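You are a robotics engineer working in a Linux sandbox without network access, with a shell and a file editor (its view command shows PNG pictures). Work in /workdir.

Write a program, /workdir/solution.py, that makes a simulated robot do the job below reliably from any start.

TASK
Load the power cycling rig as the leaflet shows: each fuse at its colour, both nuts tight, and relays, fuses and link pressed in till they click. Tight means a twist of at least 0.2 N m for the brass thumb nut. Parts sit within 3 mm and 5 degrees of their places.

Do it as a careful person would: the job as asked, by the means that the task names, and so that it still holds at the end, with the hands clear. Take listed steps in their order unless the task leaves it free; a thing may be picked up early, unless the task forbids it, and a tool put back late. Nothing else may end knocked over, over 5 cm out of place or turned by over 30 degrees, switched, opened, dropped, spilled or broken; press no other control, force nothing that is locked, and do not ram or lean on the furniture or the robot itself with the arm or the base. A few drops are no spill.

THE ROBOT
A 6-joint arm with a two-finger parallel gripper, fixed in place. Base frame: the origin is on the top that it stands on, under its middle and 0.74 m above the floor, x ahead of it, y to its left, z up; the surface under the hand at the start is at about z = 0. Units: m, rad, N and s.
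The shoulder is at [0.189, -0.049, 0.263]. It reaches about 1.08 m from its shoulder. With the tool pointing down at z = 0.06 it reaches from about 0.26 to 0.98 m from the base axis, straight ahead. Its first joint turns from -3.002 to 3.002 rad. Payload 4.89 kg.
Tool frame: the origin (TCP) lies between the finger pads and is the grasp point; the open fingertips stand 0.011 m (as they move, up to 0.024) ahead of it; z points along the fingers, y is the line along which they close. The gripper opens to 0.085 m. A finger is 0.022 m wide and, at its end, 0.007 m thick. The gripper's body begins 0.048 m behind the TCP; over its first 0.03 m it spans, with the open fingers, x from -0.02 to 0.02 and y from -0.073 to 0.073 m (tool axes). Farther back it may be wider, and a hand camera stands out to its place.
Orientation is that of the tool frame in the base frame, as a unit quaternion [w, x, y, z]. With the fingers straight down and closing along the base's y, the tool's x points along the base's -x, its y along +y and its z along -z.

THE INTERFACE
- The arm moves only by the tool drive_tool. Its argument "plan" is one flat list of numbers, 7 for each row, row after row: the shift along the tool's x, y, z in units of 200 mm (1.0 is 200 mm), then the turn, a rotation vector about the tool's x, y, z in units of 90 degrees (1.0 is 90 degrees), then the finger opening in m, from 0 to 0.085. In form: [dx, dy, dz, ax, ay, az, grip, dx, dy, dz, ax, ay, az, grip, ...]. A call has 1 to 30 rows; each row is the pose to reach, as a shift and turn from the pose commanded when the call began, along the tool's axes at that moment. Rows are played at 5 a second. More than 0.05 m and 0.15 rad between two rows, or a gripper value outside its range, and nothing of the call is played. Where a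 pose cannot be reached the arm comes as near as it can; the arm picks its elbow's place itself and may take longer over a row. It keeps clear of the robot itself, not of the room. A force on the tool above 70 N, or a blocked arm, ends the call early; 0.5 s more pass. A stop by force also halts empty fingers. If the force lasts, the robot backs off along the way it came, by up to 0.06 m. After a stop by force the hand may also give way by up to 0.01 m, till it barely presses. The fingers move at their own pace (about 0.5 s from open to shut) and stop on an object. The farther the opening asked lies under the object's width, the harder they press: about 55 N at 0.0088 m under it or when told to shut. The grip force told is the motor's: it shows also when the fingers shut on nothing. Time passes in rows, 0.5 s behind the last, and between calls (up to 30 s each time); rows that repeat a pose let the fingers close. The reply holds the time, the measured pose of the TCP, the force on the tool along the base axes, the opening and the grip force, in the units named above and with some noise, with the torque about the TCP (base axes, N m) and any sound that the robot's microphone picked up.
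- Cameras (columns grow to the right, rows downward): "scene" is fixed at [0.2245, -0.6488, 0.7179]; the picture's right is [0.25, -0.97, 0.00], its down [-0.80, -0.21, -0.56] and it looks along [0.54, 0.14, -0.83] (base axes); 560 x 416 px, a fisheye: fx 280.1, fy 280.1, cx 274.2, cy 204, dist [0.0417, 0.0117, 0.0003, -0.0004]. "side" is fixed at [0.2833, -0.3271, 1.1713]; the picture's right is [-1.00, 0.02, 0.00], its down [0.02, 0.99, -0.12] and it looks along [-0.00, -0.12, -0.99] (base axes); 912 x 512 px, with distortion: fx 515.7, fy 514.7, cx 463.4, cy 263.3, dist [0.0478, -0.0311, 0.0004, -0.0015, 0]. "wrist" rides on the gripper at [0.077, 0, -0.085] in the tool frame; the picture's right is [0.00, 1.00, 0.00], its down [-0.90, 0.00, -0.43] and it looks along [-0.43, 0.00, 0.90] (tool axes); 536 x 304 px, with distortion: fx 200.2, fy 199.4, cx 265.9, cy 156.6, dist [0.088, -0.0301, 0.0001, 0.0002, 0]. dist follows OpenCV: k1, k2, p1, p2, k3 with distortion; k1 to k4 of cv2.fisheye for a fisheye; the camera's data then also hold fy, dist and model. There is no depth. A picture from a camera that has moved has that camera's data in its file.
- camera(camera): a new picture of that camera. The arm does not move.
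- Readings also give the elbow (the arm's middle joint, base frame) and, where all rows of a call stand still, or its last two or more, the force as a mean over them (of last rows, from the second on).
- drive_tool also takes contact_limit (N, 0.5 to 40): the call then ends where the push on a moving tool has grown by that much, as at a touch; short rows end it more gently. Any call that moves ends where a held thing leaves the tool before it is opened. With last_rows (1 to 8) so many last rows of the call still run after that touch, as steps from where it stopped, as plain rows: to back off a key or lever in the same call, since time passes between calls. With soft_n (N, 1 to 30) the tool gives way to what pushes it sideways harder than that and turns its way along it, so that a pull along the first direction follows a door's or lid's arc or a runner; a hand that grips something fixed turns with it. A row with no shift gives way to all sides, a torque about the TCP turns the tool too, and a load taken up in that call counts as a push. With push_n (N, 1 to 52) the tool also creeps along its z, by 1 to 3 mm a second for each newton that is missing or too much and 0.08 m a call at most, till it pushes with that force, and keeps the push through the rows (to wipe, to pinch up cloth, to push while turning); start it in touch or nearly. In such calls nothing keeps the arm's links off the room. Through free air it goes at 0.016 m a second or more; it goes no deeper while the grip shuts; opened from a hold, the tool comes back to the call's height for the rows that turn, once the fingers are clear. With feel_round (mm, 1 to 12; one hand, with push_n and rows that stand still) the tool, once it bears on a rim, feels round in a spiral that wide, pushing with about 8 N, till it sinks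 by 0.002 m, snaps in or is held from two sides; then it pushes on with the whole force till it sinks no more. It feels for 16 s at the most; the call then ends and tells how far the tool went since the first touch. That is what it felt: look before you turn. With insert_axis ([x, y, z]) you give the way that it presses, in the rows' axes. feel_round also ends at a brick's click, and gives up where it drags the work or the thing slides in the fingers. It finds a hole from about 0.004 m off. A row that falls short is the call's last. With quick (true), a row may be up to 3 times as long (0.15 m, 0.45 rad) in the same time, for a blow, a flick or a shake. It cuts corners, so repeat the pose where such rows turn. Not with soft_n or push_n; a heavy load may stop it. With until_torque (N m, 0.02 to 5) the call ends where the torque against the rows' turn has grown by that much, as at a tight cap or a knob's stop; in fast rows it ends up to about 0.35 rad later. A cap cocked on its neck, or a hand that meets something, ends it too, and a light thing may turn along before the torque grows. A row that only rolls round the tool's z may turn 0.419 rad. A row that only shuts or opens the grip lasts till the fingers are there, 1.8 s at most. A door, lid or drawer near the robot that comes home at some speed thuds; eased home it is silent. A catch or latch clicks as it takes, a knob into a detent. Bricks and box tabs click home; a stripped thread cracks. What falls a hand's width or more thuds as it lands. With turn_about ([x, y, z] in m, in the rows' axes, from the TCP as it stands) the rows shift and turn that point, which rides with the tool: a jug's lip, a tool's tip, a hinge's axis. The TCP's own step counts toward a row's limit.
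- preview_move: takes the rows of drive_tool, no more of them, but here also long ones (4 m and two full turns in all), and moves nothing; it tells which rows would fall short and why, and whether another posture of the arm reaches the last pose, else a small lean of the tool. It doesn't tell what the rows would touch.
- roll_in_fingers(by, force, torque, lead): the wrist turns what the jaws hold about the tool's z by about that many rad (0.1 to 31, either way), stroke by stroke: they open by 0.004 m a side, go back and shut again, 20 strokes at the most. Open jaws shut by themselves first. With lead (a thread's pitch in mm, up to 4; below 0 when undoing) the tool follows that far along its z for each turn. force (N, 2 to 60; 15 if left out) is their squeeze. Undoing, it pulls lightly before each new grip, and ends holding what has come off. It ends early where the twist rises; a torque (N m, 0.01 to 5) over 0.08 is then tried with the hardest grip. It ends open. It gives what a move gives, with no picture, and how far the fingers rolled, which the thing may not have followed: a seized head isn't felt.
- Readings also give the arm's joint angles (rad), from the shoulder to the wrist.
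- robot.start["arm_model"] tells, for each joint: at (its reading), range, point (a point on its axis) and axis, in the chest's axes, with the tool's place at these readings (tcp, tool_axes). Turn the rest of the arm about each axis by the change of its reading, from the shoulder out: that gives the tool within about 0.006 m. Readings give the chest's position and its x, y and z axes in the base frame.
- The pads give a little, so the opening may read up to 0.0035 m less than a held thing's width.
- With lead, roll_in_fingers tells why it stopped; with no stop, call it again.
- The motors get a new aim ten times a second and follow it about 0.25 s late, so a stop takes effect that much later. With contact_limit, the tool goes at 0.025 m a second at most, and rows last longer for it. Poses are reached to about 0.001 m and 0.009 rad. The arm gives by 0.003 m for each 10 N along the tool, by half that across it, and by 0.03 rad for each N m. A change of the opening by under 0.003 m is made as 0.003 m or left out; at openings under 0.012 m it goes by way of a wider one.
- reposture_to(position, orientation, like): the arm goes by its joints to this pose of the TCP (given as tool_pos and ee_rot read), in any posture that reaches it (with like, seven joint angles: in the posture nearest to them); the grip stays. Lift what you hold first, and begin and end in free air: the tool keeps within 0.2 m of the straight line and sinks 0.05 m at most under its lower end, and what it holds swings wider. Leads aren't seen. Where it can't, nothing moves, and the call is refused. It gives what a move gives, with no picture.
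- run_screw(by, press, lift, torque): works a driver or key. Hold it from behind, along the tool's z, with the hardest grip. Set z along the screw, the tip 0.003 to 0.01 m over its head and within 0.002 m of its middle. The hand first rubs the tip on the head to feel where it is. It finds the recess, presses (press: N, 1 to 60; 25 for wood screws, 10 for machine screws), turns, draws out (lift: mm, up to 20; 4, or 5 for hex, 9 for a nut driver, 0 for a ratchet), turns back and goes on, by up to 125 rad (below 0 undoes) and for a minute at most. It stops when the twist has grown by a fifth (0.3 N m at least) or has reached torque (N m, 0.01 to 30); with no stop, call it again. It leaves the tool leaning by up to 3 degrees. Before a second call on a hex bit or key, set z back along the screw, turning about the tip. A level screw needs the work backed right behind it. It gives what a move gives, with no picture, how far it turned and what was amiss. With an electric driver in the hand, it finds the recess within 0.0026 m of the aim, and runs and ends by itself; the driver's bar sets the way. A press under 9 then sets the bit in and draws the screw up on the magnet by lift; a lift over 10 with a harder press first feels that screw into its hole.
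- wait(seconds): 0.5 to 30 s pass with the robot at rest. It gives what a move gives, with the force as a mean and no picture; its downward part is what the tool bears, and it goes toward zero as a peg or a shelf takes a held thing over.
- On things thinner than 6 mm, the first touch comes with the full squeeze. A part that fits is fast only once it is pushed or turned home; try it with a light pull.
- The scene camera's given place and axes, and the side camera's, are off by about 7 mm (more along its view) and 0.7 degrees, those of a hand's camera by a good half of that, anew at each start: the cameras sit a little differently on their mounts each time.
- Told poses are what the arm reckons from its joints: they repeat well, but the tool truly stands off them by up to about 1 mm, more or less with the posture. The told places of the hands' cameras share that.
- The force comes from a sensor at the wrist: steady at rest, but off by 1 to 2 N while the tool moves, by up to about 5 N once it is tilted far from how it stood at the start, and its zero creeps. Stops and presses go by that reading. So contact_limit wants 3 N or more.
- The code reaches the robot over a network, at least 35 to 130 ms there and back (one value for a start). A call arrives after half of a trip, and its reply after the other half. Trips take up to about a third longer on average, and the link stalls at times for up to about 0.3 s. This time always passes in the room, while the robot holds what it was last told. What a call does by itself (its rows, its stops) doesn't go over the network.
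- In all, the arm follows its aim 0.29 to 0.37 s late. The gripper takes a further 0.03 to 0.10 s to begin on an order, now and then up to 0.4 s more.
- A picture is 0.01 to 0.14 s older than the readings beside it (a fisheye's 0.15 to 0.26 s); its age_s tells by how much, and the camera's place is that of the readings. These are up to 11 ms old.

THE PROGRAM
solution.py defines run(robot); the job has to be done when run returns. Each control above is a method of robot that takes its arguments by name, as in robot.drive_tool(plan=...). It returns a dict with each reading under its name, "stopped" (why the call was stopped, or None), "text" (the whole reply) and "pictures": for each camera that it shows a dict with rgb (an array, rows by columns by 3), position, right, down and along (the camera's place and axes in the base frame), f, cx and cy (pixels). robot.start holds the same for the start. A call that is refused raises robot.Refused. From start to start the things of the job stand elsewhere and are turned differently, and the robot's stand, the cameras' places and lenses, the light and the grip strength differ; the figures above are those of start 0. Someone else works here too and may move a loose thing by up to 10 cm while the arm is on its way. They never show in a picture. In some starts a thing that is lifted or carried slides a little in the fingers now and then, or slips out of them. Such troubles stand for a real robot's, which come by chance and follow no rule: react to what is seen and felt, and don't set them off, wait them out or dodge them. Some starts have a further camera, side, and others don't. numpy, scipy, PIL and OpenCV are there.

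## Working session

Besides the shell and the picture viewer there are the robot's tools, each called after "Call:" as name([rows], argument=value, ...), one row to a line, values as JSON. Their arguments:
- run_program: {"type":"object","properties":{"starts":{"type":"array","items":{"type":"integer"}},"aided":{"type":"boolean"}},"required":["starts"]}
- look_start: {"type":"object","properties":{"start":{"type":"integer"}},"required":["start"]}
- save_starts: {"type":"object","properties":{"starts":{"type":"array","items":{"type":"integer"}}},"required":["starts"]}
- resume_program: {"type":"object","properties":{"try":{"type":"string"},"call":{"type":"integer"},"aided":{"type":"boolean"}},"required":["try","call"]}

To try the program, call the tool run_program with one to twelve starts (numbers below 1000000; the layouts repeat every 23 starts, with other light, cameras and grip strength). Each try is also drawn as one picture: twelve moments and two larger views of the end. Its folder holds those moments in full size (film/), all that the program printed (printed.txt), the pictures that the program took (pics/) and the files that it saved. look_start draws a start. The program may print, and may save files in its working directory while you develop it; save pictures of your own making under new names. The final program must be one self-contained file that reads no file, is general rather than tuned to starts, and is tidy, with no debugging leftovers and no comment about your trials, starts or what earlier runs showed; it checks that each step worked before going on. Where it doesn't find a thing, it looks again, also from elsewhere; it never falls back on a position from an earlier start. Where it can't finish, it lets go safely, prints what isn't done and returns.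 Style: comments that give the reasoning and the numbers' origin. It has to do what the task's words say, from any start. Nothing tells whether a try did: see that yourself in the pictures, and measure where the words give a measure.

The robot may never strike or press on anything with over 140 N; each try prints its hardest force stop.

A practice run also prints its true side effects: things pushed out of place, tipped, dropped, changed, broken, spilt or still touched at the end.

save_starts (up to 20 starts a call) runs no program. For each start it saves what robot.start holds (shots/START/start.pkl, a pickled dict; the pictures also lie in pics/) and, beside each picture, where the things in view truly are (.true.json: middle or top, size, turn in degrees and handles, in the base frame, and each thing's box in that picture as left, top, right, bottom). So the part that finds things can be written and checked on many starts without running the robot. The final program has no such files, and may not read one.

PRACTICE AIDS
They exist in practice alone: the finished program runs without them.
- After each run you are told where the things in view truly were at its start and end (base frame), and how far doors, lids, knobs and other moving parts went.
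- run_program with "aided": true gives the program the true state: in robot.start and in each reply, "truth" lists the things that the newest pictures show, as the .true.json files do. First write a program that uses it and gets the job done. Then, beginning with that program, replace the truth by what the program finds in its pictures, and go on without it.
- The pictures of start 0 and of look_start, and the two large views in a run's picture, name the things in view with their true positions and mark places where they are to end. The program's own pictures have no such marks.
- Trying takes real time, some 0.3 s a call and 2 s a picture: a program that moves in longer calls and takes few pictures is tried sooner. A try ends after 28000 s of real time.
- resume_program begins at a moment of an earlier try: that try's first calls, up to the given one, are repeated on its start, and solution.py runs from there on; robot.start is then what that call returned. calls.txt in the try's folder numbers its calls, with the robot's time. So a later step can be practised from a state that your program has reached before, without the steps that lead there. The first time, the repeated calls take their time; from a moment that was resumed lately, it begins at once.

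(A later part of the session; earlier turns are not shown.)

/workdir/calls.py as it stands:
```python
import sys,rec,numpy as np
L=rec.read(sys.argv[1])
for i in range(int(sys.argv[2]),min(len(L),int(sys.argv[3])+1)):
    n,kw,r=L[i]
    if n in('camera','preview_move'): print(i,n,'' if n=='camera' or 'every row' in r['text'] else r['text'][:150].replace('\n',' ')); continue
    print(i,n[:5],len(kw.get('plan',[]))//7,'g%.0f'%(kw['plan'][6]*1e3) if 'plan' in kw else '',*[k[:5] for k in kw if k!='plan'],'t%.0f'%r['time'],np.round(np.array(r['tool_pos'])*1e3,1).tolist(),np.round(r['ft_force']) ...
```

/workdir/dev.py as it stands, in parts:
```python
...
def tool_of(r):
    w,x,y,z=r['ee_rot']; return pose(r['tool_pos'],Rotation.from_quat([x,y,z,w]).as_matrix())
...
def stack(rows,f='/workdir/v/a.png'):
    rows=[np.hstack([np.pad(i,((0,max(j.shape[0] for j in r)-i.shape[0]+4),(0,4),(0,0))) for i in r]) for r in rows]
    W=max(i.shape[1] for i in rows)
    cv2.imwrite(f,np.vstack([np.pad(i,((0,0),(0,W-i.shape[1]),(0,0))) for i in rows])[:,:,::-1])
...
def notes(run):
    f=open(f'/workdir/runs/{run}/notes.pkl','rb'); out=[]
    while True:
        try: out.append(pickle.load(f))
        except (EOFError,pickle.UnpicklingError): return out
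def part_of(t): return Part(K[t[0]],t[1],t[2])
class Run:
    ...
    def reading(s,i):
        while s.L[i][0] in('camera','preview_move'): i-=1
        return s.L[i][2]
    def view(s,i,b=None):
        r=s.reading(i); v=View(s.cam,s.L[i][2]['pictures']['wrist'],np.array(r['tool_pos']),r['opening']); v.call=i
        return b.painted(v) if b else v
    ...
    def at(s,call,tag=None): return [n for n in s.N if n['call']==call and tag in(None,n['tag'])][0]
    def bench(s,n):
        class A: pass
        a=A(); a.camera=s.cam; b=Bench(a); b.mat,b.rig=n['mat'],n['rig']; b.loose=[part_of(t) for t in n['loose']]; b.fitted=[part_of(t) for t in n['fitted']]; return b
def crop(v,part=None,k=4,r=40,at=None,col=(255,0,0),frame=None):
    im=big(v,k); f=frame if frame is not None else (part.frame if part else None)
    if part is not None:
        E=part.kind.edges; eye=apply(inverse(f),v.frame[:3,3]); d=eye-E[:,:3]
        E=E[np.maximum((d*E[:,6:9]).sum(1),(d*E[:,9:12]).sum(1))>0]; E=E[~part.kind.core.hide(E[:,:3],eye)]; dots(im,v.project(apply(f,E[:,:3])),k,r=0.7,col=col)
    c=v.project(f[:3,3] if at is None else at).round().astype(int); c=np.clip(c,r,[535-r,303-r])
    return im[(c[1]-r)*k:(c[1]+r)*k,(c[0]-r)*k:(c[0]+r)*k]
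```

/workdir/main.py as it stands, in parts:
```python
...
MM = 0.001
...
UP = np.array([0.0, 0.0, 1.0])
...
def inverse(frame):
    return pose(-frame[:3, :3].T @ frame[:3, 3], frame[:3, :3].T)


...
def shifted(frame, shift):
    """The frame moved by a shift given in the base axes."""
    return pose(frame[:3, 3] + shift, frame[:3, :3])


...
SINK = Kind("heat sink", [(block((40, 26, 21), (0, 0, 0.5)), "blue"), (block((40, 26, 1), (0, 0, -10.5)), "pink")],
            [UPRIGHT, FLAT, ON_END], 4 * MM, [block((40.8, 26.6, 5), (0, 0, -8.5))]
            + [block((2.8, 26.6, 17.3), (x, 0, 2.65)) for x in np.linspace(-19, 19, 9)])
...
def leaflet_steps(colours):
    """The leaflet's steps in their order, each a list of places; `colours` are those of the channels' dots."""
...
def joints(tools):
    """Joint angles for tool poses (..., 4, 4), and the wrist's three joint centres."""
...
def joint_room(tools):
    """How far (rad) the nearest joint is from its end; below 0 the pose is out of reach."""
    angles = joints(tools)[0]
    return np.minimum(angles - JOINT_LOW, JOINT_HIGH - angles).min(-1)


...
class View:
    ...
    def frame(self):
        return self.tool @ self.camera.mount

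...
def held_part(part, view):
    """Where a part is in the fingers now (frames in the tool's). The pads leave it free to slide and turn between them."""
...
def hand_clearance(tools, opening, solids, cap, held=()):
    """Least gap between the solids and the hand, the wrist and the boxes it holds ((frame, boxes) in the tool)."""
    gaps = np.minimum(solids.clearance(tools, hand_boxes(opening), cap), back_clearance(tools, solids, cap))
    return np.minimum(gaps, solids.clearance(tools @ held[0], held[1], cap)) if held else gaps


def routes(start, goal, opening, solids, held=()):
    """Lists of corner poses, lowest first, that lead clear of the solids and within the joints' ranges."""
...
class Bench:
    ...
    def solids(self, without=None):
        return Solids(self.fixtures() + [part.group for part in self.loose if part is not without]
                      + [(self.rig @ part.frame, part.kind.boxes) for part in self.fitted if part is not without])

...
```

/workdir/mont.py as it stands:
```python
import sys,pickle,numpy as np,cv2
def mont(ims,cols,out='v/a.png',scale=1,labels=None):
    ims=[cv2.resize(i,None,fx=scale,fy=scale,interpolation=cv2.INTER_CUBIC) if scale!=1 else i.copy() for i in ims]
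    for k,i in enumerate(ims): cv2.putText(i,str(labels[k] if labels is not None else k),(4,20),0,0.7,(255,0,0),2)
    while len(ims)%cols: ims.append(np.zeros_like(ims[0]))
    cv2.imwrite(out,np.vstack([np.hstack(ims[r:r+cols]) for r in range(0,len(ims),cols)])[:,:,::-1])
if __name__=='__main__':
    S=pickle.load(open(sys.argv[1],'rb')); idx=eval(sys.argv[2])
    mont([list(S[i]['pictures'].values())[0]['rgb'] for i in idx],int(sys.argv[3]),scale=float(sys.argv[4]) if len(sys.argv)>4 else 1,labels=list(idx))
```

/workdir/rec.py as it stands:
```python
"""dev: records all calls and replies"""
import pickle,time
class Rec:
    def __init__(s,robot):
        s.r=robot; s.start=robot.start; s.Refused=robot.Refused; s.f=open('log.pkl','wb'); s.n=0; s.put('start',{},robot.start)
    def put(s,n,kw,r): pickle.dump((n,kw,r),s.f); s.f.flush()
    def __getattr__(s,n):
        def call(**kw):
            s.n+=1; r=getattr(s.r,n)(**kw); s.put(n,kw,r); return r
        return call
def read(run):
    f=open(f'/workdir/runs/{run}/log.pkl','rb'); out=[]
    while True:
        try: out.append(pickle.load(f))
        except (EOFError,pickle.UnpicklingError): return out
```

```bash
cd /workdir; cat > show.sh <<'E'
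grep -v -e pregrasp -e ' grip ' -e ' follow ' -e ' stage ' runs/$1/notes.txt | cut -d' ' -f1,4- | sed 's/stopped in row//; s/: the force on the tool.*//; s/channel //; s/the twist at the wrist rose.*//' | cut -c1-110 | awk -v a=${2:-0} -v b=${3:-99999} '$1>=a && $1<=b' | awk '{if($2=="close"||$2=="TROUBLE"||$2=="survey"||$2=="inspect")printf "\n"; else printf " | "; printf "%s",$0} END{print ""}'
E
bash show.sh 021_start44; tail -1 runs/021_start44/notes.txt; tail -4 mon.txt; sort -k2 -n mon.txt | tail -1
```

```text
51 survey 20 0
60 close module 1 [191.2 -135.8 15.3] 2.57 | 68 move 1's module 22.5 4.52 5 | 71 hover 0.729 [-0.0 0.2 -0.0] [-0.1 -1.0 0.1] | 78 pressed 1.21 
90 close module 1.1 [-7.2 -173.6 14.8] 0.984
97 TROUBLE there is no part in the fingers 
154 survey 19 1
163 close module 1.11 [157.0 -292.0 14.9] 1.74 | 171 move 2's module 19.8 15.5 15 | 174 hover 0.602 [0.1 0.1 0.0] [-0.0 -0.1 0.0] | 180 pressed 0.374 
184 TROUBLE the hand met something  3
231 survey 18 2
240 close module 1.09 [34.6 -201.6 15.0] 0.372 | 249 move 3's module 21.1 5.09 5 | 252 hover 0.704 [-0.3 0.1 -0.2] [-0.0 -0.1 0.1] | 258 pressed 0.292 
269 close module 1.04 [177.5 -388.7 12.7] 16 | 277 move None 12.2 38.5 45
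293 close module 1.08 [-66.5 -237.4 15.2] 1.93 | 302 move 4's module 19.8 13.7 15 | 305 hover 0.611 [0.2 0.2 0.2] [-0.0 1.8 0.0] | 311 pressed 0.612 
322 inspect 1's module 1.07 [0.3 -0.2 0.5] 0.846
322 inspect 2's module 1.14 [0.3 -0.6 0.4] 0.592
322 inspect 3's module 1.12 [0.0 -0.5 0.3] 0.319
322 inspect 4's module 1.09 [0.3 -0.4 0.8] 2.02
331 close heat sink 1.07 [8.7 -242.1 19.1] 0.14 | 339 move 1's heat sink 25.4 0.14 0 | 342 hover 0.807 [-0.3 0.2 -0.2] [0.1 -0.4 -0.0] | 349 pressed -0.0879 
361 close heat sink 1.07 [-7.6 -303.2 19.1] 0.365 | 369 move 2's heat sink 25.4 0.365 0 | 372 hover 0.857 [0.0 0.1 0.0] [-0.0 -0.3 0.1] | 378 pressed -0.572 
389 close heat sink 1.07 [99.2 -193.9 19.0] 0.645 | 397 move 3's heat sink 25.4 0.645 0 | 400 hover 0.803 [-0.1 0.1 -0.0] [-0.1 -0.8 0.1] | 406 pressed -0.0313 
417 close heat sink 1.15 [80.6 -315.9 19.0] 1.06 | 425 move 4's heat sink 25.3 4.71 5 | 428 hover 0.847 [0.1 0.2 0.1] [-0.0 -0.2 0.1] | 434 pressed -0.691 
445 inspect 1's heat sink 1.11 [0.3 0.3 -0.3] 0.585
445 inspect 2's heat sink 1.07 [-0.2 0.3 -0.2] 0.697
445 inspect 3's heat sink 1.13 [-0.3 0.2 -0.2] 0.767
445 inspect 4's heat sink 1.08 [0.1 0.2 -0.2] 0.203
454 close clamp bar 1.18 [120.7 -0.5 21.1] 0.478 | 462 move the clamp bar 16.7 10.1 10 | 465 hover 0.696 [-0.3 0.1 -0.3] [0.0 -0.3 -0.1] | 472 pressed 0.128 
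483 inspect the clamp bar 1.07 [0.1 -0.1 -0.6] 0.715
492 close nut 1.14 [158.8 -46.2 15.0] 1.84 | 500 move nut 1 18.3 1.84 0 | 503 hover 0.826 [-0.3 0.0 -0.2] [0.0 -0.3 0.0] | 509 pressed -0.179 
520 close nut 1.05 [207.6 38.4 9.0] 15.7 | 529 move nut 2 17 15.7 0 | 533 hover 0.702 [-0.1 0.0 -0.0] [-0.0 1.1 0.0] | 539 pressed -0.0294 
550 inspect nut 1 0.952 [-0.1 0.3 0.2] 1.71
550 inspect nut 2 1.07 [-0.1 0.1 -0.1] 1.25 | 556 rolled 12 False 92.7 [0.4 -0.3 -0.2]   | 558 rolled 12 False 90.8 [0.9 -0.1 0.4]   | 560 rolled 9.01 False 89.4 [0.0 0.2 -0.3]   | 568 rolled 12 False 92.5 [0.2 0.5 -0.4]   | 570 rolled 12 False 90.5 [0.3 -0.1 0.2]   | 572 rolled 12 False 88.6 [0.6 -0.1 -0.2]   | 574 rolled 1.83 True 88.3 [0.5 0.1 1.0]  | 582 rolled 1.34 True 89.2 [-0.6 0.4 0.0]  | 590 rolled 0.14 True 88.3 [-0.2 -0.3 0.5] 
601 inspect nut 1 1.08 [-0.1 -0.0 -5.7] 0.376
601 inspect nut 2 1.09 [-0.1 0.4 -6.7] 1.1
611 close relay 0.744 [103.0 177.8 25.5] 0.528 | 619 move 1's relay 26.1 4.61 5 | 622 hover 0.67 [-0.3 -0.0 -0.2] [0.0 -2.1 -0.0] | 629 pressed 0.107 snap
640 TROUBLE the relay isn't where it was 
696 survey 8 12
705 close relay 0.996 [53.5 375.2 15.9] 89.9 | 714 move 2's relay 17.3 34.9 55 | 718 hover 0.675 [0.0 0.0 0.0] [-0.0 -0.3 0.0] | 726 pressed 0.196 snap
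737 close relay 0.961 [140.1 222.9 15.6] 89.7 | 746 move 3's relay 10.9 24.7 65 | 749 hover 0.748 [-0.5 0.0 -0.3] [-0.0 0.1 0.0] | 757 pressed -0.148 snap
768 close relay 0.886 [44.7 308.1 15.7] 90.2 | 776 move None 20.8 9.83 10
791 close relay 0.923 [29.0 255.9 15.7] 89.7 | 799 move 4's relay 18.1 29.7 60 | 802 hover 0.783 [-0.4 0.0 -0.3] [-0.0 0.2 0.0] | 809 pressed 0.0361 snap
820 inspect 1's relay 1.01 [0.2 -0.4 -0.1] 1.8
820 inspect 2's relay 0.951 [0.1 -0.1 -0.4] 0.435
820 inspect 3's relay 0.974 [0.3 0.6 -0.1] 1.25
820 inspect 4's relay 1.02 [0.1 0.3 -0.2] 0.97
829 close red fuse 1.04 [162.3 348.1 25.8] 2.16 | 837 move 3's red fuse 25 3.8 5 | 840 hover 0.584 [-0.1 -0.1 -0.0] [-0.0 -0.6 -0.0] | 848 pressed 0.134 snap
859 close yellow fuse 1.09 [160.1 177.4 25.4] 0.216 | 867 move 2's yellow fuse 25 4.79 5 | 870 hover 0.321 [-0.4 -0.0 -0.3] [0.0 -0.3 -0.0] | 877 pressed -0.295 snap
889 close green fuse 1.03 [195.7 240.0 12.3] 90.8 | 897 move 4's green fuse 12.6 40.8 50 | 900 hover 0.903 [-0.7 0.0 -0.4] [0.0 -0.8 -0.1] | 907 pressed -0.0108 snap
918 close orange fuse 1.1 [184.8 300.9 12.3] 90.6 | 927 move None 15.9 0.788 0
927 t1448 r3317 move None 15.9 0.788 0
13:12:48 471 0.10 16 15 15 4 3 213
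13:13:48 461 0.03 16 15 4 3 213
13:14:49 307 0.01 16 15
13:15:49 299 0.10 16
12:18:46 1386 3.42 16 15 4 3 264 15 4 3 264 15 4 3 271 15 4 3 271 15 4 3 274
```

```bash
cd /workdir && bash show.sh 021_start45 | grep -v inspect; python3 calls.py 021_start44 90 98;  python3 calls.py 021_start44 176 186; grep -e pregrasp runs/021_start4*/notes.txt | awk '{printf "%s ",$6}'
```

```text
51 survey 20 0
61 close module 1.1 [-7.1 -191.2 15.0] 1.61
69 TROUBLE there is no part in the fingers  4: the held thing left the tool; the commanded pose is now the mea
126 survey 20 0
135 close module 1.08 [157.0 -178.2 14.9] 2.03 | 143 move 1's module 22.1 3.95 5 | 146 hover 0.777 [-0.1 -0.0 -0.1] [-0.0 1.6 -0.0] | 152 pressed 0.687 
163 close module 1.09 [-4.5 -196.3 14.9] 2.44 | 172 move 2's module 21.8 5 5 | 175 hover 0.721 [-0.2 0.0 -0.1] [-0.1 0.5 0.1] | 181 pressed 0.511 
192 close module 1.09 [101.0 -334.1 15.0] 2.04 | 200 move 3's module 18.6 16.4 15 | 203 hover 0.588 [-0.7 0.0 3.0] [-0.0 -1.3 0.0] | 209 pressed -0.332 
220 close module 1.02 [203.0 -332.5 12.8] 12.5 | 228 move None 18.7 18.4 25
242 close module 1.04 [70.1 -209.2 15.1] 2.08 | 251 move 4's module 22.1 4.02 5 | 254 hover 0.693 [-0.4 0.1 3.8] [-0.0 0.8 0.1] | 260 pressed 0.131 
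281 close heat sink 1.1 [32.9 -296.2 18.6] 0.458 | 289 move 1's heat sink 25.3 0.458 0 | 292 hover 0.811 [-0.0 0.2 -0.0] [-0.1 0.2 0.1] | 298 pressed -0.569 
309 close heat sink 1.11 [152.9 -235.1 19.1] 0.88 | 317 move 2's heat sink 25.4 0.88 0 | 320 hover 0.745 [0.5 -0.1 0.4] [-0.1 -0.7 0.0] | 326 pressed 0.119 
347 close heat sink 1.2 [246.9 -189.2 10.7] 0.204 | 355 move 3's heat sink 25.4 0.204 0 | 358 hover 0.772 [0.2 -0.0 0.1] [0.0 -0.1 -0.0] | 364 pressed -0.338 
375 close heat sink 1.13 [9.9 -360.0 18.6] 0.263 | 384 move 4's heat sink 21.6 9.94 10
384 TROUBLE the arm has no way to carry the heat sink 
437 survey 13 7
447 close heat sink 1.1 [-35.4 -255.3 19.5] 0.533 | 455 move 4's heat sink 24.9 10.1 10 | 458 hover 0.775 [0.2 0.1 0.1] [0.0 -1.0 -0.0] | 464 pressed 0.618 
486 close clamp bar 0.955 [119.4 0.7 20.6] 1.06 | 494 move the clamp bar 16.7 10.1 10 | 497 hover 0.743 [-1.2 -0.3 -1.4] [-0.0 1.4 0.0] | 504 pressed 1.35 
524 close nut 1.04 [171.0 90.7 15.4] 1.67 | 532 move nut 1 18.1 1.67 0 | 535 hover 0.778 [-0.1 -0.0 -0.1] [-0.0 -0.1 0.0] | 541 pressed 0.361 
553 close nut 1.16 [160.8 -126.0 15.7] 1.82 | 561 move nut 2 18.3 1.82 0 | 564 hover 0.826 [-0.1 -0.0 -0.1] [0.0 0.4 0.0] | 570 pressed 0.474 
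642 close relay 0.991 [47.1 307.2 15.9] 89.6 | 650 move 1's relay 18.6 24.6 65 | 653 hover 0.651 [-0.2 -0.0 -0.1] [0.0 0.0 -0.0] | 660 pressed 0.695 snap
671 close relay 1.04 [71.8 218.8 15.8] 91 | 679 move 2's relay 17 36 55 | 683 hover 0.722 [-0.2 -0.0 -0.2] [-0.0 0.3 -0.0] | 691 pressed 0.337 snap
702 close relay 1 [72.7 176.6 16.0] 90.8 | 711 move None 17.3 1.02 0
727 close relay 0.974 [23.5 194.8 15.9] 90.2 | 735 move 3's relay 15.2 25.3 65 | 738 hover 0.623 [-0.0 -0.0 -0.0] [0.0 1.2 0.0] | 747 pressed 0.597 snap
758 close relay 1 [17.7 376.4 16.2] 89.8 | 767 move None 19.7 10.2 10
783 close relay 0.928 [24.4 255.3 16.1] 90.9
791 TROUBLE there is no part in the fingers  4: the held thing left the tool; the commanded pose is now the me
849 survey 6 14
859 close relay 0.937 [24.5 256.7 15.6] 91.2 | 867 move 4's relay 18 26.2 65 | 870 hover 0.708 [0.7 -0.0 0.5] [-0.0 5.1 0.0] | 879 pressed 0.812 snap
899 close green fuse 1.06 [155.7 234.6 26.2] 1.46 | 907 move 4's green fuse 25.1 3.7 5 | 910 hover 0.332 [0.8 0.0 0.6] [-0.0 -0.2 0.0] | 917 pressed -0.242 snap
928 close yellow fuse 1.09 [173.2 135.8 11.8] 91.1 | 936 move 2's yellow fuse 11.9 26.2 65 | 939 hover 0.714 [-0.1 -0.0 -0.1] [-0.0 1.1 0.0] | 962 pressed 102.1  | 964 hover 0.743 [0.0 -0.0 0.0] [0.0 0.5 0.0] | 971 pressed 0.268 snap
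90 camera 
91 preview_move 
92 drive 8 g38 quick t121 [290.7, -712.1, 81.7] [0, 1, 0] w38.1 0  
93 preview_move 
94 camera 
95 drive 3 g38 t123 [289.9, -713.0, 58.4] [0, 1, 0] w38.1 0  
96 drive 2 g38 conta t124 [289.8, -713.1, 36.3] [0, 1, 0] w38.1 0  
97 drive 2 g0 t126 [289.9, -713.1, 36.2] [0, 1, 0] w0.0 36  
98 drive 2 g8 t127 [289.9, -713.1, 36.1] [0, 0, 0] w7.9 0  
176 drive 2 g0 conta t222 [249.1, -572.9, 66.3] [0, 0, 2] w26.0 47 stopped in row 2: the force on the tool changed by as much as was aske 
177 drive 3 g0 t223 [249.3, -573.1, 66.0] [-2, 1, 6] w26.0 47  
178 drive 3 g0 t224 [249.1, -573.1, 66.1] [1, 0, 11] w26.0 47  
179 drive 3 g0 t226 [249.2, -572.8, 66.2] [0, 0, 11] w26.0 47  
180 drive 2 g0 t227 [249.2, -572.8, 66.2] [0, 1, 1] w26.0 47  
181 drive 2 g32 t228 [249.1, -572.9, 66.2] [-1, 1, 1] w32.8 0  
182 drive 4 g32 t230 [249.0, -572.7, 111.6] [0, 0, 0] w32.8 0  
183 preview_move 
184 drive 4 g85 quick t232 [266.8, -654.5, 102.8] [-1, 2, 0] w34.8 0 stopped in row 3: the force on the tool passed its limit at 70 N (the  
185 drive 3 g85 t234 [267.0, -655.0, 130.0] [0, 0, 1] w85.1 0  
186 preview_move 
1.06 1.15 0.969 1.23 1.13 1.13 1.27 1.23 1.21 1.25 1.28 0.974 1.03 0.954 0.669 1.01 0.955 0.802 0.975 1.2 1.05 1.23 1.26 1.16 1.03 1.12 1.03 1.14 1.23 1.18 1.3 1.14 1.21 1.05 1.18 1.22 0.896 0.881 1.06 1.03 1.16 0.994 1 0.923 1.21 1.03 0.826 1.09 1.08 0.947 0.998 0.915 1.06 1.07 1.06 1.26 1.22 1.09 0.866 0.951 0.954 1.03 0.931 1.15 0.861 1.08 0.998 0.863 0.983 0.837 0.708 0.55 0.933 0.534 0.852 1.11 0.896 1.1 1.19 1.14 0.693 0.857 
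```

```bash
cd /workdir && for s in 46 47 48; do bash show.sh 021_start$s | grep -v inspect | cut -c1-230; done; grep -h inspect runs/021*/notes.txt | awk '{for(i=5;i<=NF;i++) if($i~/^\[/){printf "%s ",$(i-1);break}}'
```

```text
51 survey 20 0
61 close relay 0.951 [49.7 164.3 16.1] 90.2 | 69 move None 20.5 1.07 0
83 close relay 0.943 [-34.0 -195.2 15.6] 89.1 | 92 move 1's relay 18.8 24.1 65 | 96 hover 0.592 [-0.4 -0.0 -0.3] [-0.0 1.1 -0.0] | 103 pressed -0.189 snap
114 close relay 1.02 [69.9 360.8 16.3] 89.9 | 122 move None 19.1 15.1 15
136 close relay 0.991 [160.4 120.7 15.9] 90.2 | 145 move 2's relay 18.5 25.2 65 | 148 hover 0.836 [-0.4 -0.0 -0.3] [-0.0 0.9 0.0] | 156 pressed -0.148 snap
168 close relay 0.916 [21.5 252.8 15.9] 89.7 | 177 move 3's relay 7.67 24.8 65 | 180 hover 0.742 [-0.1 -0.0 -0.1] [-0.0 1.6 -0.0] | 187 pressed 0.505 snap
198 close relay 1.05 [33.6 293.5 15.9] 89.4 | 207 move None 18.1 25.6 25
222 close relay 0.967 [40.5 195.1 16.0] 90.8 | 230 move 4's relay 17.1 25.8 65 | 233 hover 0.862 [0.2 -0.0 0.1] [-0.0 2.1 -0.0] | 243 pressed 0.244 snap
263 close green fuse 1.01 [154.8 262.4 18.6] 51.4 | 272 move 4's green fuse 20.9 21.4 30 | 275 hover 0.706 [0.3 0.0 0.3] [-0.0 1.5 0.0] | 283 pressed 1.04 snap
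294 close yellow fuse 1.14 [183.7 195.0 12.5] 90.8 | 302 move 2's yellow fuse 11.8 30.8 60 | 305 hover 0.728 [-0.2 -0.0 -0.1] [0.0 1.0 -0.0] | 312 pressed 0.183 snap
333 close red fuse 1.07 [181.9 445.7 4.6] 91.2 | 342 move 3's red fuse 12.9 41.2 50 | 345 hover 0.811 [0.1 0.0 0.1] [0.0 0.4 -0.0] | 352 pressed 0.869 snap
363 close orange fuse 1.09 [134.4 333.2 12.6] 90 | 371 move None 15.5 4.76 5
386 close orange fuse 1.14 [160.7 119.5 12.8] 90.7 | 394 move 1's orange fuse 12.7 30.7 60 | 397 hover 0.823 [-0.1 -0.0 -0.1] [-0.0 1.1 0.1] | 404 pressed 0.359 snap
424 close link 0.969 [172.9 0.3 24.4] 1.64 | 433 move the link 24.9 1.64 0 | 437 hover 0.599 [-0.0 0.1 -0.0] [0.0 1.0 0.0] | 443 pressed -0.0527 snap

51 survey 20 0
60 close relay 0.981 [30.7 178.9 15.8] 90.6 | 68 move 1's relay 18.7 25.6 65 | 71 hover 0.598 [-0.3 -0.0 -0.2] [-0.0 -0.1 0.0] | 80 pressed 0.251 snap
101 close relay 1.1 [14.3 313.5 15.8] 90.1 | 109 move 2's relay 18.2 25.1 65 | 112 hover 0.783 [-0.3 -0.0 -0.2] [-0.0 0.4 0.0] | 119 pressed 0.248 snap
130 close relay 0.972 [127.2 291.2 16.2] 90.2 | 139 move 3's relay 12.1 30.2 60 | 142 hover 0.81 [-0.3 -0.0 -0.2] [0.0 1.0 -0.0] | 151 pressed 0.11 snap
162 close relay 0.92 [101.9 206.2 16.1] 90.1 | 171 move None 17.5 1.29 0
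186 close relay 0.914 [25.8 210.3 15.9] 90.2 | 194 move 4's relay 18.4 25.2 65 | 197 hover 0.737 [-0.3 -0.0 -0.2] [0.0 0.6 -0.0] | 207 pressed 0.418 snap
227 close orange fuse 1.12 [179.9 328.7 12.4] 89.5 | 236 move 1's orange fuse 12.9 49.5 40 | 239 hover 0.803 [-0.5 0.0 -0.3] [-0.0 -1.5 0.1] | 262 pressed 88.8  | 264 hover 0.79 [-0.4 0.0 -0.2] [-0.0 -1.9 0.0] | 287 pressed 3.97  
308 close red fuse 1.02 [156.9 391.7 7.2] 101.7 | 316 move 3's red fuse 12.8 46.7 55 | 319 hover 0.867 [-0.3 0.0 -0.2] [-0.0 0.3 0.0] | 328 pressed 0.666 snap
339 close yellow fuse 1.08 [205.8 166.8 9.5] 103.1 | 347 move 2's yellow fuse 10.5 38.8 65 | 351 hover 0.751 [-0.1 0.0 -0.0] [-0.0 -0.1 -0.0] | 358 pressed 0.423 snap
369 close green fuse 0.995 [196.4 260.3 12.1] 105.5 | 378 move 4's green fuse 9.54 48.1 60 | 381 hover 0.771 [0.0 0.0 0.0] [0.0 0.4 0.0] | 388 pressed 0.624 snap
409 close link 1.02 [155.9 35.0 16.0] 84.5 | 418 move the link 16.4 49.5 35 | 422 hover 0.581 [0.9 -0.0 0.6] [-0.0 0.4 0.0] | 429 pressed -0.476 snap

51 survey 19 0
60 close relay 0.846 [19.5 351.1 15.7] 88.9 | 68 move None 18.2 16.1 15
83 close relay 0.868 [40.0 180.2 15.6] 90.1 | 91 move 1's relay 17.7 25.2 65 | 94 hover 0.804 [-0.3 0.0 -0.2] [0.0 0.7 -0.0] | 103 pressed -0.199 snap
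114 close relay 0.87 [43.8 317.3 15.6] 89.9 | 122 move None 19 5.2 5
137 close relay 0.726 [39.4 179.7 15.9] 90.1 | 145 move 2's relay 16.7 25.1 65 | 148 hover 0.649 [0.0 -0.0 0.0] [-0.0 2.0 -0.0] | 157 pressed -0.249 snap
169 close relay 0.693 [43.6 250.3 15.4] 90.2 | 177 move None 19.9 14.8 15
191 close relay 0.805 [39.7 194.5 15.6] 89.5 | 200 move 3's relay 17.6 24.5 65 | 203 hover 0.662 [-0.3 0.0 -0.2] [-0.0 0.4 0.0] | 213 pressed -0.65 snap
215 TROUBLE no part was found for 4's relay 
271 survey 17 3
280 close relay 0.776 [99.9 177.8 25.8] 0.451 | 288 move 4's relay 26.1 5.42 5 | 292 hover 0.465 [-0.2 0.0 -0.1] [-0.0 0.8 0.0] | 300 pressed 0.0957 snap
320 close orange fuse 1.18 [157.1 292.3 25.9] 0.539 | 328 move 1's orange fuse 25 5.09 5 | 332 hover 0.418 [0.6 -0.1 0.4] [0.0 -0.1 -0.0] | 341 pressed -0.841 snap
353 close red fuse 0.99 [156.3 349.8 25.7] 1.19 | 362 move 3's red fuse 24.5 5.72 5 | 366 hover 0.52 [0.5 0.1 5.0] [-0.0 -0.1 0.1] | 373 pressed -5.59 snap
384 close yellow fuse 1.14 [161.3 130.9 12.5] 90.2 | 393 move 2's yellow fuse 13 25.2 65 | 396 hover 0.679 [-0.1 0.0 -0.1] [0.0 0.7 -0.0] | 405 pressed 0.499 snap
416 close green fuse 1.06 [131.5 198.7 12.6] 90.6 | 424 move None 16.6 5.56 5
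438 close green fuse 1.1 [39.4 195.9 12.5] 91.4 | 446 move 4's green fuse 10.9 26.4 65 | 450 hover 0.739 [-0.2 0.1 -0.2] [-0.0 1.5 0.0] | 457 pressed 0.622 snap
477 close link 0.823 [210.2 -48.6 9.9] 92.7 | 486 move the link 12.8 47.7 45 | 490 hover 0.839 [-0.3 0.0 -0.2] [-0.0 -8.0 0.1]
490 TROUBLE the link has slid too far in the fingers 
544 survey 12 8
554 close link 0.961 [40.6 194.6 16.3] 82.3 | 562 move the link 16.3 42.3 40 | 566 hover 0.64 [1.5 0.0 1.0] [-0.0 -0.1 0.0] | 576 pressed -0.121 snap
1.07 1.14 1.12 1.09 1.11 1.07 1.13 1.08 1.07 0.952 1.07 1.08 1.09 1.01 0.951 0.974 1.02 1.07 0.968 1.08 0.97 1.08 1.11 1.08 1.07 1.03 1.07 0.972 1.01 1.06 1.06 1.05 1.07 0.818 0.92 0.929 1.02 0.968 1.09 1.05 0.991 0.975 0.857 1.04 0.93 1.09 0.988 1.05 0.938 0.959 0.894 0.692 1.1 1.01 1.04 1.03 1.05 1.03 0.973 1.09 1 
```

```bash
cd /workdir && python3 calls.py 021_start45 939 950 | cut -c1-110; grep stage runs/021_start47/notes.txt | awk '$1>239 && $1<300' | cut -d' ' -f1,5- | awk 'NR<8 || (NR>19)' | tr '\n' '|'; python3 calls.py 021_start47 239 244| cut -c1-150; python3 calls.py 021_start47 264 269| cut -c1-150
```

```text
939 camera 
940 drive 2 g0 t1527 [370.2, -568.2, 80.8] [-2, 0, 1] w28.8 54  
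941 drive 2 g0 conta t1529 [369.8, -568.4, 65.4] [-1, -1, -8] w28.8 54 stopped in row 2: the force on the tool
942 drive 3 g0 t1530 [370.0, -568.3, 66.4] [-5, 0, 0] w28.8 55  
943 drive 3 g0 t1532 [370.0, -568.3, 66.4] [-5, 0, -2] w28.8 55  
944 drive 3 g0 t1533 [369.9, -568.2, 66.5] [-5, -1, -5] w28.8 54  
945 drive 3 g0 t1535 [370.1, -567.9, 68.1] [-3, -2, -2] w28.8 55  
946 drive 3 g0 t1536 [370.0, -567.6, 70.9] [-2, 0, 1] w28.8 55  
947 drive 3 g0 t1538 [371.3, -567.8, 74.1] [-2, 0, 0] w28.8 54  
948 drive 3 g0 t1539 [370.9, -567.8, 78.2] [-2, 1, 0] w28.8 55  
949 drive 3 g0 t1540 [371.0, -567.7, 82.3] [-2, 0, 0] w28.8 55  
950 drive 3 g0 t1542 [371.0, -567.5, 87.2] [-2, 0, 0] w28.8 55  
242 [0.2 -0.3 1.6] [1.0 -3.7 -4.4] |243 [0.1 -0.3 1.7] [1.7 -4.7 -7.6] |244 [0.2 0.0 2.3] [1.6 -3.0 -7.8] |245 [0.2 0.1 3.4] [-1.1 -1.3 -8.8] |246 [0.5 -0.1 6.5] [-1.9 -1.1 -2.9] |247 [1.1 1.3 11.5] [-0.9 -0.5 0.0] |248 [0.9 1.5 17.0] [-1.0 -0.3 0.3] |261 [2.8 2.3 88.8] [-0.2 -0.6 -0.2] |267 [0.5 -0.7 3.7] [2.3 -6.5 -2.1] |268 [0.5 -0.8 3.7] [0.9 -4.7 -3.7] |269 [0.5 -0.8 3.8] [1.0 -4.6 -4.0] |270 [0.5 -0.8 3.8] [1.0 -4.6 -4.0] |271 [0.4 -0.8 3.8] [1.0 -4.5 -4.0] |272 [0.4 -0.8 3.8] [1.0 -4.5 -3.9] |273 [0.4 -0.7 3.8] [1.0 -4.5 -3.9] |274 [0.4 -0.7 3.8] [1.0 -4.4 -3.9] |275 [0.4 -0.7 3.8] [1.0 -4.4 -3.8] |276 [0.4 -0.7 3.9] [1.0 -4.4 -3.8] |277 [0.4 -0.7 3.9] [0.9 -4.4 -3.7] |278 [0.4 -0.7 3.9] [0.9 -4.3 -3.7] |279 [0.4 -0.7 3.9] [0.8 -4.3 -3.6] |280 [0.4 -0.7 3.9] [0.8 -4.3 -3.6] |281 [0.4 -0.6 3.9] [0.8 -4.3 -3.5] |282 [0.4 -0.6 3.9] [0.8 -4.2 -3.5] |283 [0.3 -0.6 4.0] [0.9 -4.4 -3.8] |284 [0.3 -0.6 4.0] [1.0 -4.5 -4.0] |285 [0.3 -0.6 4.0] [1.0 -4.5 -3.9] |286 [0.3 -0.6 4.0] [0.9 -4.5 -3.9] |292 [0.9 -0.6 9.9] [0.8 0.9 2.8] |293 [1.2 -0.1 9.6] [2.5 0.2 8.6] |294 [1.3 -0.1 9.5] [1.0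 2.0 15.5] |295 [1.3 1.3 3.9] [3.0 -0.8 9.7] |296 [1.7 1.3 0.3] [3.2 -0.1 9.2] snap|239 camera 
240 drive 2 g0 t296 [416.5, -624.5, 86.7] [0, 1, -1] w28.7 67  
241 drive 2 g0 conta t298 [416.1, -624.4, 69.5] [0, -1, -9] w28.7 66 stopped in row 2: the force on the tool changed by as much as was aske 
242 drive 3 g0 t299 [416.4, -624.3, 69.3] [1, -2, -4] w28.7 66  
243 drive 3 g0 t301 [416.3, -624.3, 69.4] [2, -4, -8] w28.7 66  
244 drive 3 g0 t302 [416.4, -624.0, 70.0] [1, -1, -10] w28.7 66  
264 camera 
265 drive 2 g0 t329 [418.2, -623.3, 84.4] [0, 1, -1] w28.7 67  
266 drive 2 g0 conta t330 [417.8, -624.0, 70.6] [0, -2, -5] w28.7 67 stopped in row 2: the force on the tool changed by as much as was aske 
267 drive 3 g0 t332 [418.1, -623.8, 70.7] [2, -6, -4] w28.7 67  
268 drive 3 g0 t333 [418.1, -623.9, 70.7] [1, -4, -5] w28.7 66  
269 drive 3 g0 t334 [418.1, -623.9, 70.8] [1, -4, -5] w28.7 67  
```

```bash
cd /workdir && python3 - <<'E'
from dev import *
for r in ('021_start44','021_start46','021_start48'):
    N=notes(r); S=[]
    for n in N:
        if n['tag']=='move': name=n['args'][0]; lean=n['args'][3]
        if n['tag']=='stage': S.append(n['args'])
        if n['tag']=='pressed':
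            if any(k in name for k in('relay','fuse','link')) : print(r[-2:],name[-10:],'%.0f'%lean,' '.join('%.1f:%.0f/%.0f'%(s[0][2],s[1][2],np.hypot(*s[1][:2])) for s in S),'xy',S[-1][0][:2].round(1))
            S=[]
E
python3 - <<'E'
from dev import *
last=None
for n in notes('021_start48'):
    b=[t[1] for t in n['loose'] if t[0]=='clamp bar']
    if b and (last is None or abs(b[0]-last).max()>1e-3): print(n['call'],n['tag'],(b[0][:3,3]/MM).round(1)); last=b[0]
E
```

```text
44  1's relay 5 5.9:4/1 5.1:9/1 3.5:14/1 0.1:15/0 xy [-0.1 -0.4]
44  2's relay 55 7.0:3/2 5.6:7/1 5.1:12/1 3.9:18/2 0.2:17/3 xy [-0.2 -0. ]
44  3's relay 65 6.2:4/0 5.1:9/1 3.7:15/1 2.6:19/1 -0.1:17/2 xy [0.7 0.6]
44  4's relay 60 5.2:6/2 4.7:12/1 3.8:16/1 0.0:15/2 xy [-0.6 -0.3]
44 s red fuse 5 6.0:1/2 6.0:4/1 5.1:10/3 3.7:16/1 0.1:19/2 xy [-0.4 -0.2]
44 ellow fuse 5 8.2:5/1 5.2:7/2 4.0:14/1 -0.3:16/2 xy [-0.1 -0.1]
44 green fuse 50 5.8:2/2 5.3:6/1 4.1:12/1 -0.0:10/3 xy [-0.1  0.3]
46  1's relay 65 4.1:2/0 3.9:8/1 2.8:17/2 -0.2:19/2 xy [-0.1 -0.1]
46  2's relay 65 5.5:6/1 5.0:12/2 4.0:18/1 3.2:22/3 -0.1:20/1 xy [-0.2  0.1]
46  3's relay 65 4.6:3/2 4.1:11/2 3.2:17/3 0.5:17/2 xy [-0.6  0.3]
46  4's relay 65 6.1:8/1 5.6:13/1 5.4:18/0 4.8:24/1 3.2:27/2 3.1:33/3 0.2:28/3 xy [ 0.1 -0.3]
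46 green fuse 30 8.0:2/5 6.0:4/4 4.7:8/2 4.2:11/1 1.0:8/5 xy [-1.1  0.3]
46 ellow fuse 60 7.7:7/1 5.5:9/1 4.5:16/1 0.2:15/1 xy [-0.2  0.2]
46 s red fuse 50 6.8:3/1 5.9:7/1 3.6:14/2 0.9:13/1 xy [-0.2 -0.4]
46 range fuse 60 8.1:5/1 5.7:8/3 4.6:16/0 0.4:15/1 xy [-0.3  0.4]
46 the link 0 5.4:8/7 5.3:16/7 -0.1:9/1 xy [-0.6  1.8]
48  1's relay 65 5.9:7/2 5.3:10/1 4.8:17/4 3.8:21/2 3.0:24/1 -0.2:23/3 xy [-0.1 -0.1]
48  2's relay 65 6.3:5/3 5.3:11/1 5.3:15/2 4.9:21/1 3.6:25/1 -0.2:25/3 xy [-0.8 -0.2]
48  3's relay 65 6.2:5/1 5.0:13/1 4.6:20/3 3.8:25/3 2.7:30/1 2.5:37/1 -0.6:33/0 xy [-0.3 -0.2]
48  4's relay 5 5.6:6/3 5.1:11/2 5.3:15/3 5.2:21/2 0.1:17/3 xy [-0.5  0.7]
48 range fuse 5 8.9:4/4 7.2:6/2 5.0:7/0 4.4:12/3 3.5:18/4 -0.8:19/4 xy [-0.2  1.1]
48 s red fuse 5 0.3:4/2 -0.3:7/1 -1.6:12/1 -5.6:14/1 xy [-0.3  0.2]
48 ellow fuse 65 9.0:3/1 7.5:8/1 6.0:8/1 5.6:11/4 4.9:17/5 0.5:12/2 xy [-0.3 -0.1]
48 green fuse 65 7.7:6/1 5.6:8/0 4.5:15/2 0.6:15/3 xy [-0.2  0.4]
48 the link 40 4.6:1/2 4.5:5/0 3.0:10/2 2.1:20/5 2.2:28/3 2.0:38/2 -0.1:42/5 xy [0.  1.3]
51 survey [ 363.7 -490.3   20.2]
271 survey [ 363.6 -490.9   20.3]
280 close [ 362.7 -490.5   21.6]
384 close [ 360.1 -502.9   16.9]
416 close [ 359.  -505.4   13. ]
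544 survey [ 356.2 -488.9   20.1]
```

```bash
cd /workdir && python3 calls.py 021_start45 375 392 | cut -c1-130; cat > t33.py <<'E'
from dev import *
R=Run('021_start45'); n=R.at(384,'move'); B=R.bench(n); held=part_of(n['held']); tool=tool_of(R.reading(384))
print(joints(tool)[0],joint_room(tool))
pl=leaflet_steps(['orange','yellow','red','green'])[1][3]
for tw in SINK.twins:
    seat=B.rig@pl.frame@tw@inverse(held.frame); g=shifted(seat,UP*0.03)
    print(joints(g)[0],joint_room(g),len(list(routes(tool,g,0.026,B.solids(),held.group))),len(list(routes(tool,shifted(g,UP*0.015),0.026,B.solids(),held.group))))
    print(hand_clearance(np.array([tool,g]),0.026,B.solids(),0.02,held.group))
E
python3 t33.py
```

```text
375 camera 
376 preview_move 
377 drive 9 g38 quick t506 [324.5, -891.4, 85.2] [0, 0, 0] w38.0 0  
378 drive 8 g38 quick t508 [311.7, -900.6, 82.7] [1, 0, 0] w38.0 0  
379 preview_move 
380 camera 
381 drive 3 g38 t510 [311.4, -901.0, 59.3] [1, 0, 0] w38.0 0  
382 drive 2 g38 conta t512 [312.1, -901.1, 37.5] [1, -1, 0] w38.0 0  
383 drive 2 g0 t513 [312.1, -901.1, 37.9] [0, -1, 1] w26.0 55  
384 drive 4 g0 t514 [312.1, -900.8, 82.8] [1, 0, 0] w26.0 55  
385 drive 4 g0 t516 [312.4, -900.4, 130.0] [1, -1, 0] w26.0 55  
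386 preview_move 
387 drive 12 g0 quick t520 [261.5, -810.2, 106.5] [0, -1, 0] w26.0 55  
388 drive 6 g0 quick t522 [253.4, -795.2, 68.3] [0, 0, 0] w26.0 55  
389 drive 2 g0 conta t524 [253.2, -795.3, 40.3] [0, 0, 2] w26.0 55 stopped in row 2: the force on the tool changed by as much as w
390 drive 2 g38 t525 [253.2, -795.3, 40.3] [0, 0, 1] w37.5 0  
391 drive 4 g38 t527 [253.4, -795.7, 85.3] [0, 0, 0] w37.5 0  
392 preview_move 
[-1.4841  1.3975  0.2206  1.6563  1.4084  1.7771] 0.02060720709723865
[-1.4411  0.3317  2.2585  2.762   1.597  -3.0144] 0.03563667026274775 0 0
[0.02   0.0152]
[-1.4627  0.3644  2.058   2.2501  1.5483  0.1059] 0.7019750345336506 0 0
[0.02  0.016]
```

```bash
cd /workdir && export OMP_NUM_THREADS=1 OPENBLAS_NUM_THREADS=1 && cat > t22.py <<'E'
# held-fit pictures: RUN:call ...   red = before, green = fitted
from dev import *
row=[]; RR={}
for a in sys.argv[1:]:
    r,c=a.split(':'); R=RR.setdefault(r,None) or Run(r); RR[r]=R; n=R.at(int(c),'hover'); old,new=part_of(n['keep'][0]),part_of(n['keep'][1]); v=R.view(n['keep'][3][1])
    row.append([crop(v,None,4,40,frame=v.tool@old.frame),crop(v,old,4,40,frame=v.tool@old.frame),crop(v,new,4,40,at=(v.tool@old.frame)[:3,3],frame=v.tool@new.frame,col=(0,255,0))])
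stack([[r[k] for r in row] for k in range(3)])
E
python3 t22.py 021_start48:366 021_start48:332 021_start44:870 021_start48:490 021_start45:254
```

```text
(no output)
```

View /workdir/v/a.png

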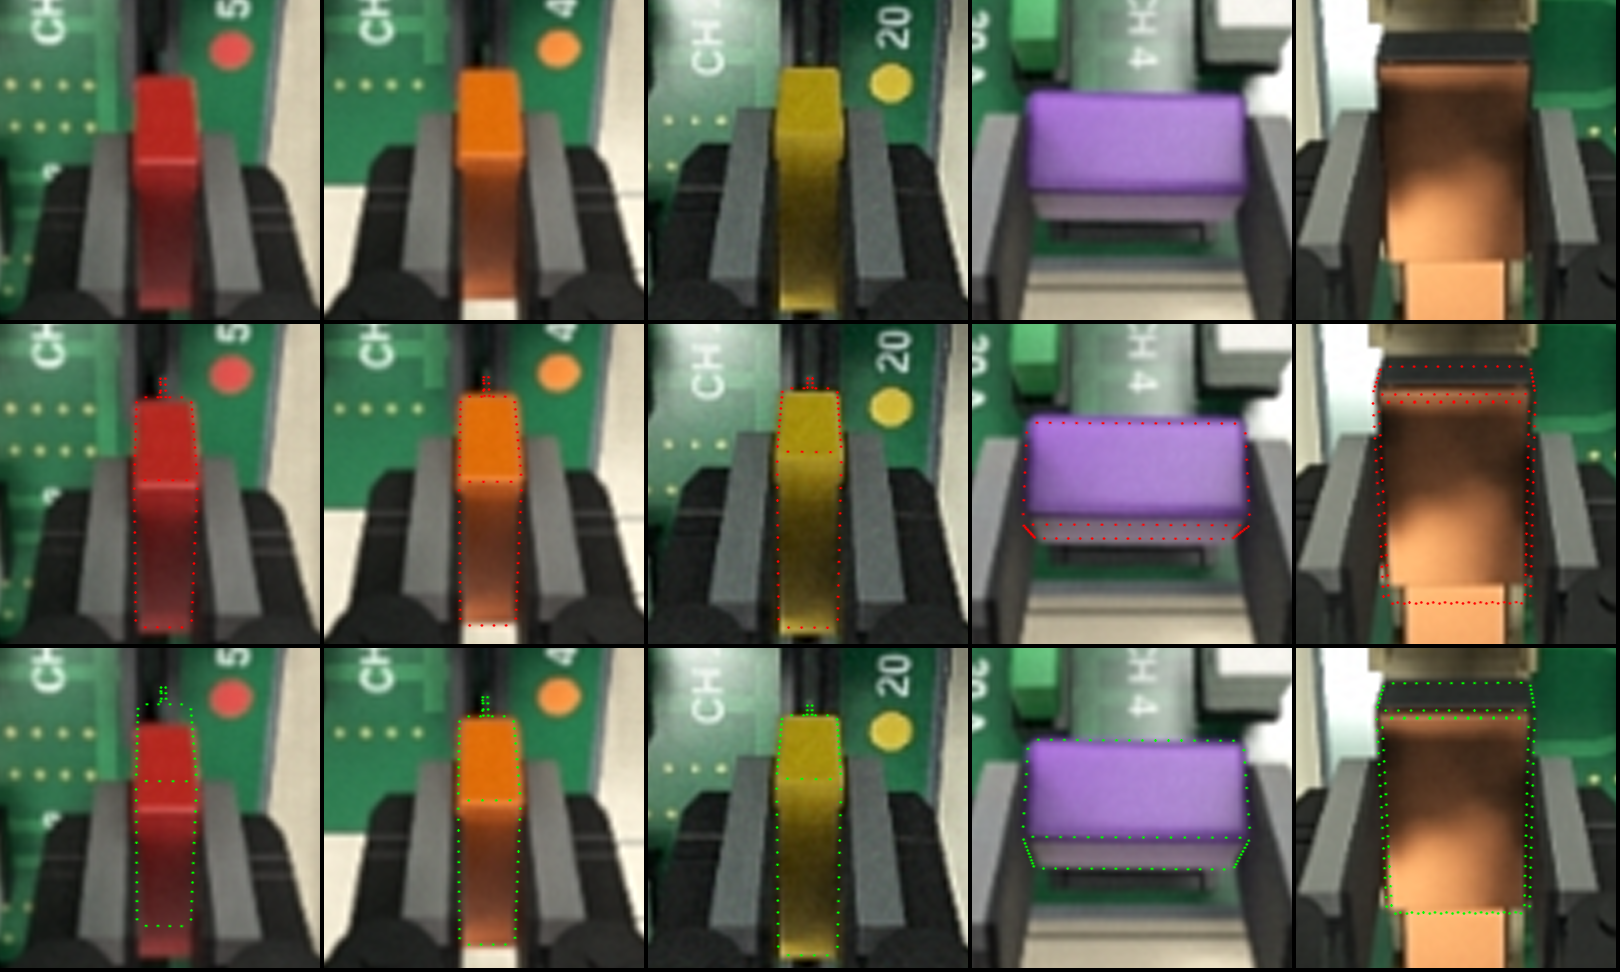

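```bash
cd /workdir && export OMP_NUM_THREADS=1 OPENBLAS_NUM_THREADS=1 && cat > t25.py <<'E'
# held fits against the felt seat: error = where the part was when seated (by the fit) minus its place
from dev import *
import copy
def cases(r):
    R=Run(r); h=None
    for n in R.N:
        if n['tag']=='hover': h=n
        if n['tag']=='stage': st=n
        if n['tag']=='pressed' and (n['args'][1] or abs(n['args'][0])<2.5):
            yield r,h,R.view(h['keep'][3][1]),tool_of(R.reading(st['call'])),h['rig']@h['keep'][2]
def run(variants,runs):
    E=[]
    for r in runs:
        for r,h,v,tool,goal in cases(r):
            old=part_of(h['keep'][0]); e=[]; m=[]
            for f in variants:
                p=f(old,copy.copy(v)); e.append(((tool@p.frame)-goal)[:3,3]/MM); m.append(p.merit)
            E.append(e)
            if max(np.abs(np.array(e)-e[0]).max(),0)>0.7: print(r[-2:],h['call'],old.kind.name,*[x.round(1) for x in e],np.round(m,2))
    E=np.array(E); print(len(E),'rms',np.sqrt((E**2).mean(0)).round(2).tolist())
def nomask(p,v): v.free=v.inside; return held_part(p,v)
if __name__=='__main__': run([held_part,nomask,lambda p,v:p],sys.argv[1:])
E
python3 t25.py 021_start44 021_start45 021_start46 021_start47 021_start48
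```

```text
44 900 green fuse [ 0.1  0.4 -0.3] [ 0.2  0.4 -0.4] [-0.6  0.3 -0.1] [0.9  0.73 1.  ]
45 203 module [ 0.3 -0.2 -0.9] [ 0.4 -0.2 -1. ] [ 0.2 -0.4  2.7] [0.59 0.56 1.  ]
45 254 module [ 0.4 -0.6 -0.4] [ 0.3 -0.6 -0.5] [ 0.2 -0.5  4. ] [0.67 0.63 1.  ]
45 320 heat sink [ 0.1 -0.9 -1.3] [ 0.  -0.9 -1.2] [ 0.  -1.   0.5] [0.73 0.71 1.  ]
45 497 clamp bar [ 0.  -0.3  1.4] [0.2 0.4 0.8] [0.3 1.  0.3] [0.72 0.66 1.  ]
45 683 relay [-0.6  0.2  0.1] [-2.2  0.2  0.7] [-0.8  0.2  0.2] [0.71 0.59 1.  ]
45 870 relay [-1.3  0.7  0.5] [-0.7  0.6  0.2] [-0.4  0.7  0.1] [0.71 0.52 1.  ]
45 910 green fuse [-0.2 -0.2 -0.2] [-0.3 -0.8  0.1] [-0.2 -1.   0.2] [0.33 0.58 1.  ]
47 289 orange fuse [0.8 0.3 0.2] [-0.8  0.4  0.5] [0.7 0.3 0.2] [0.71 0.77 0.79]
47 422 link [-0.   1.6 -0.5] [-0.   2.7 -0.5] [-0.1  2.7 -0.5] [0.58 0.49 1.  ]
48 566 link [-0.   1.5 -0.4] [ 0.   1.5 -0.4] [ 0.   3.3 -0.5] [0.64 0.64 1.  ]
62 rms [[0.38, 0.52, 0.49], [0.45, 0.59, 0.47], [0.38, 0.69, 0.74]]
```

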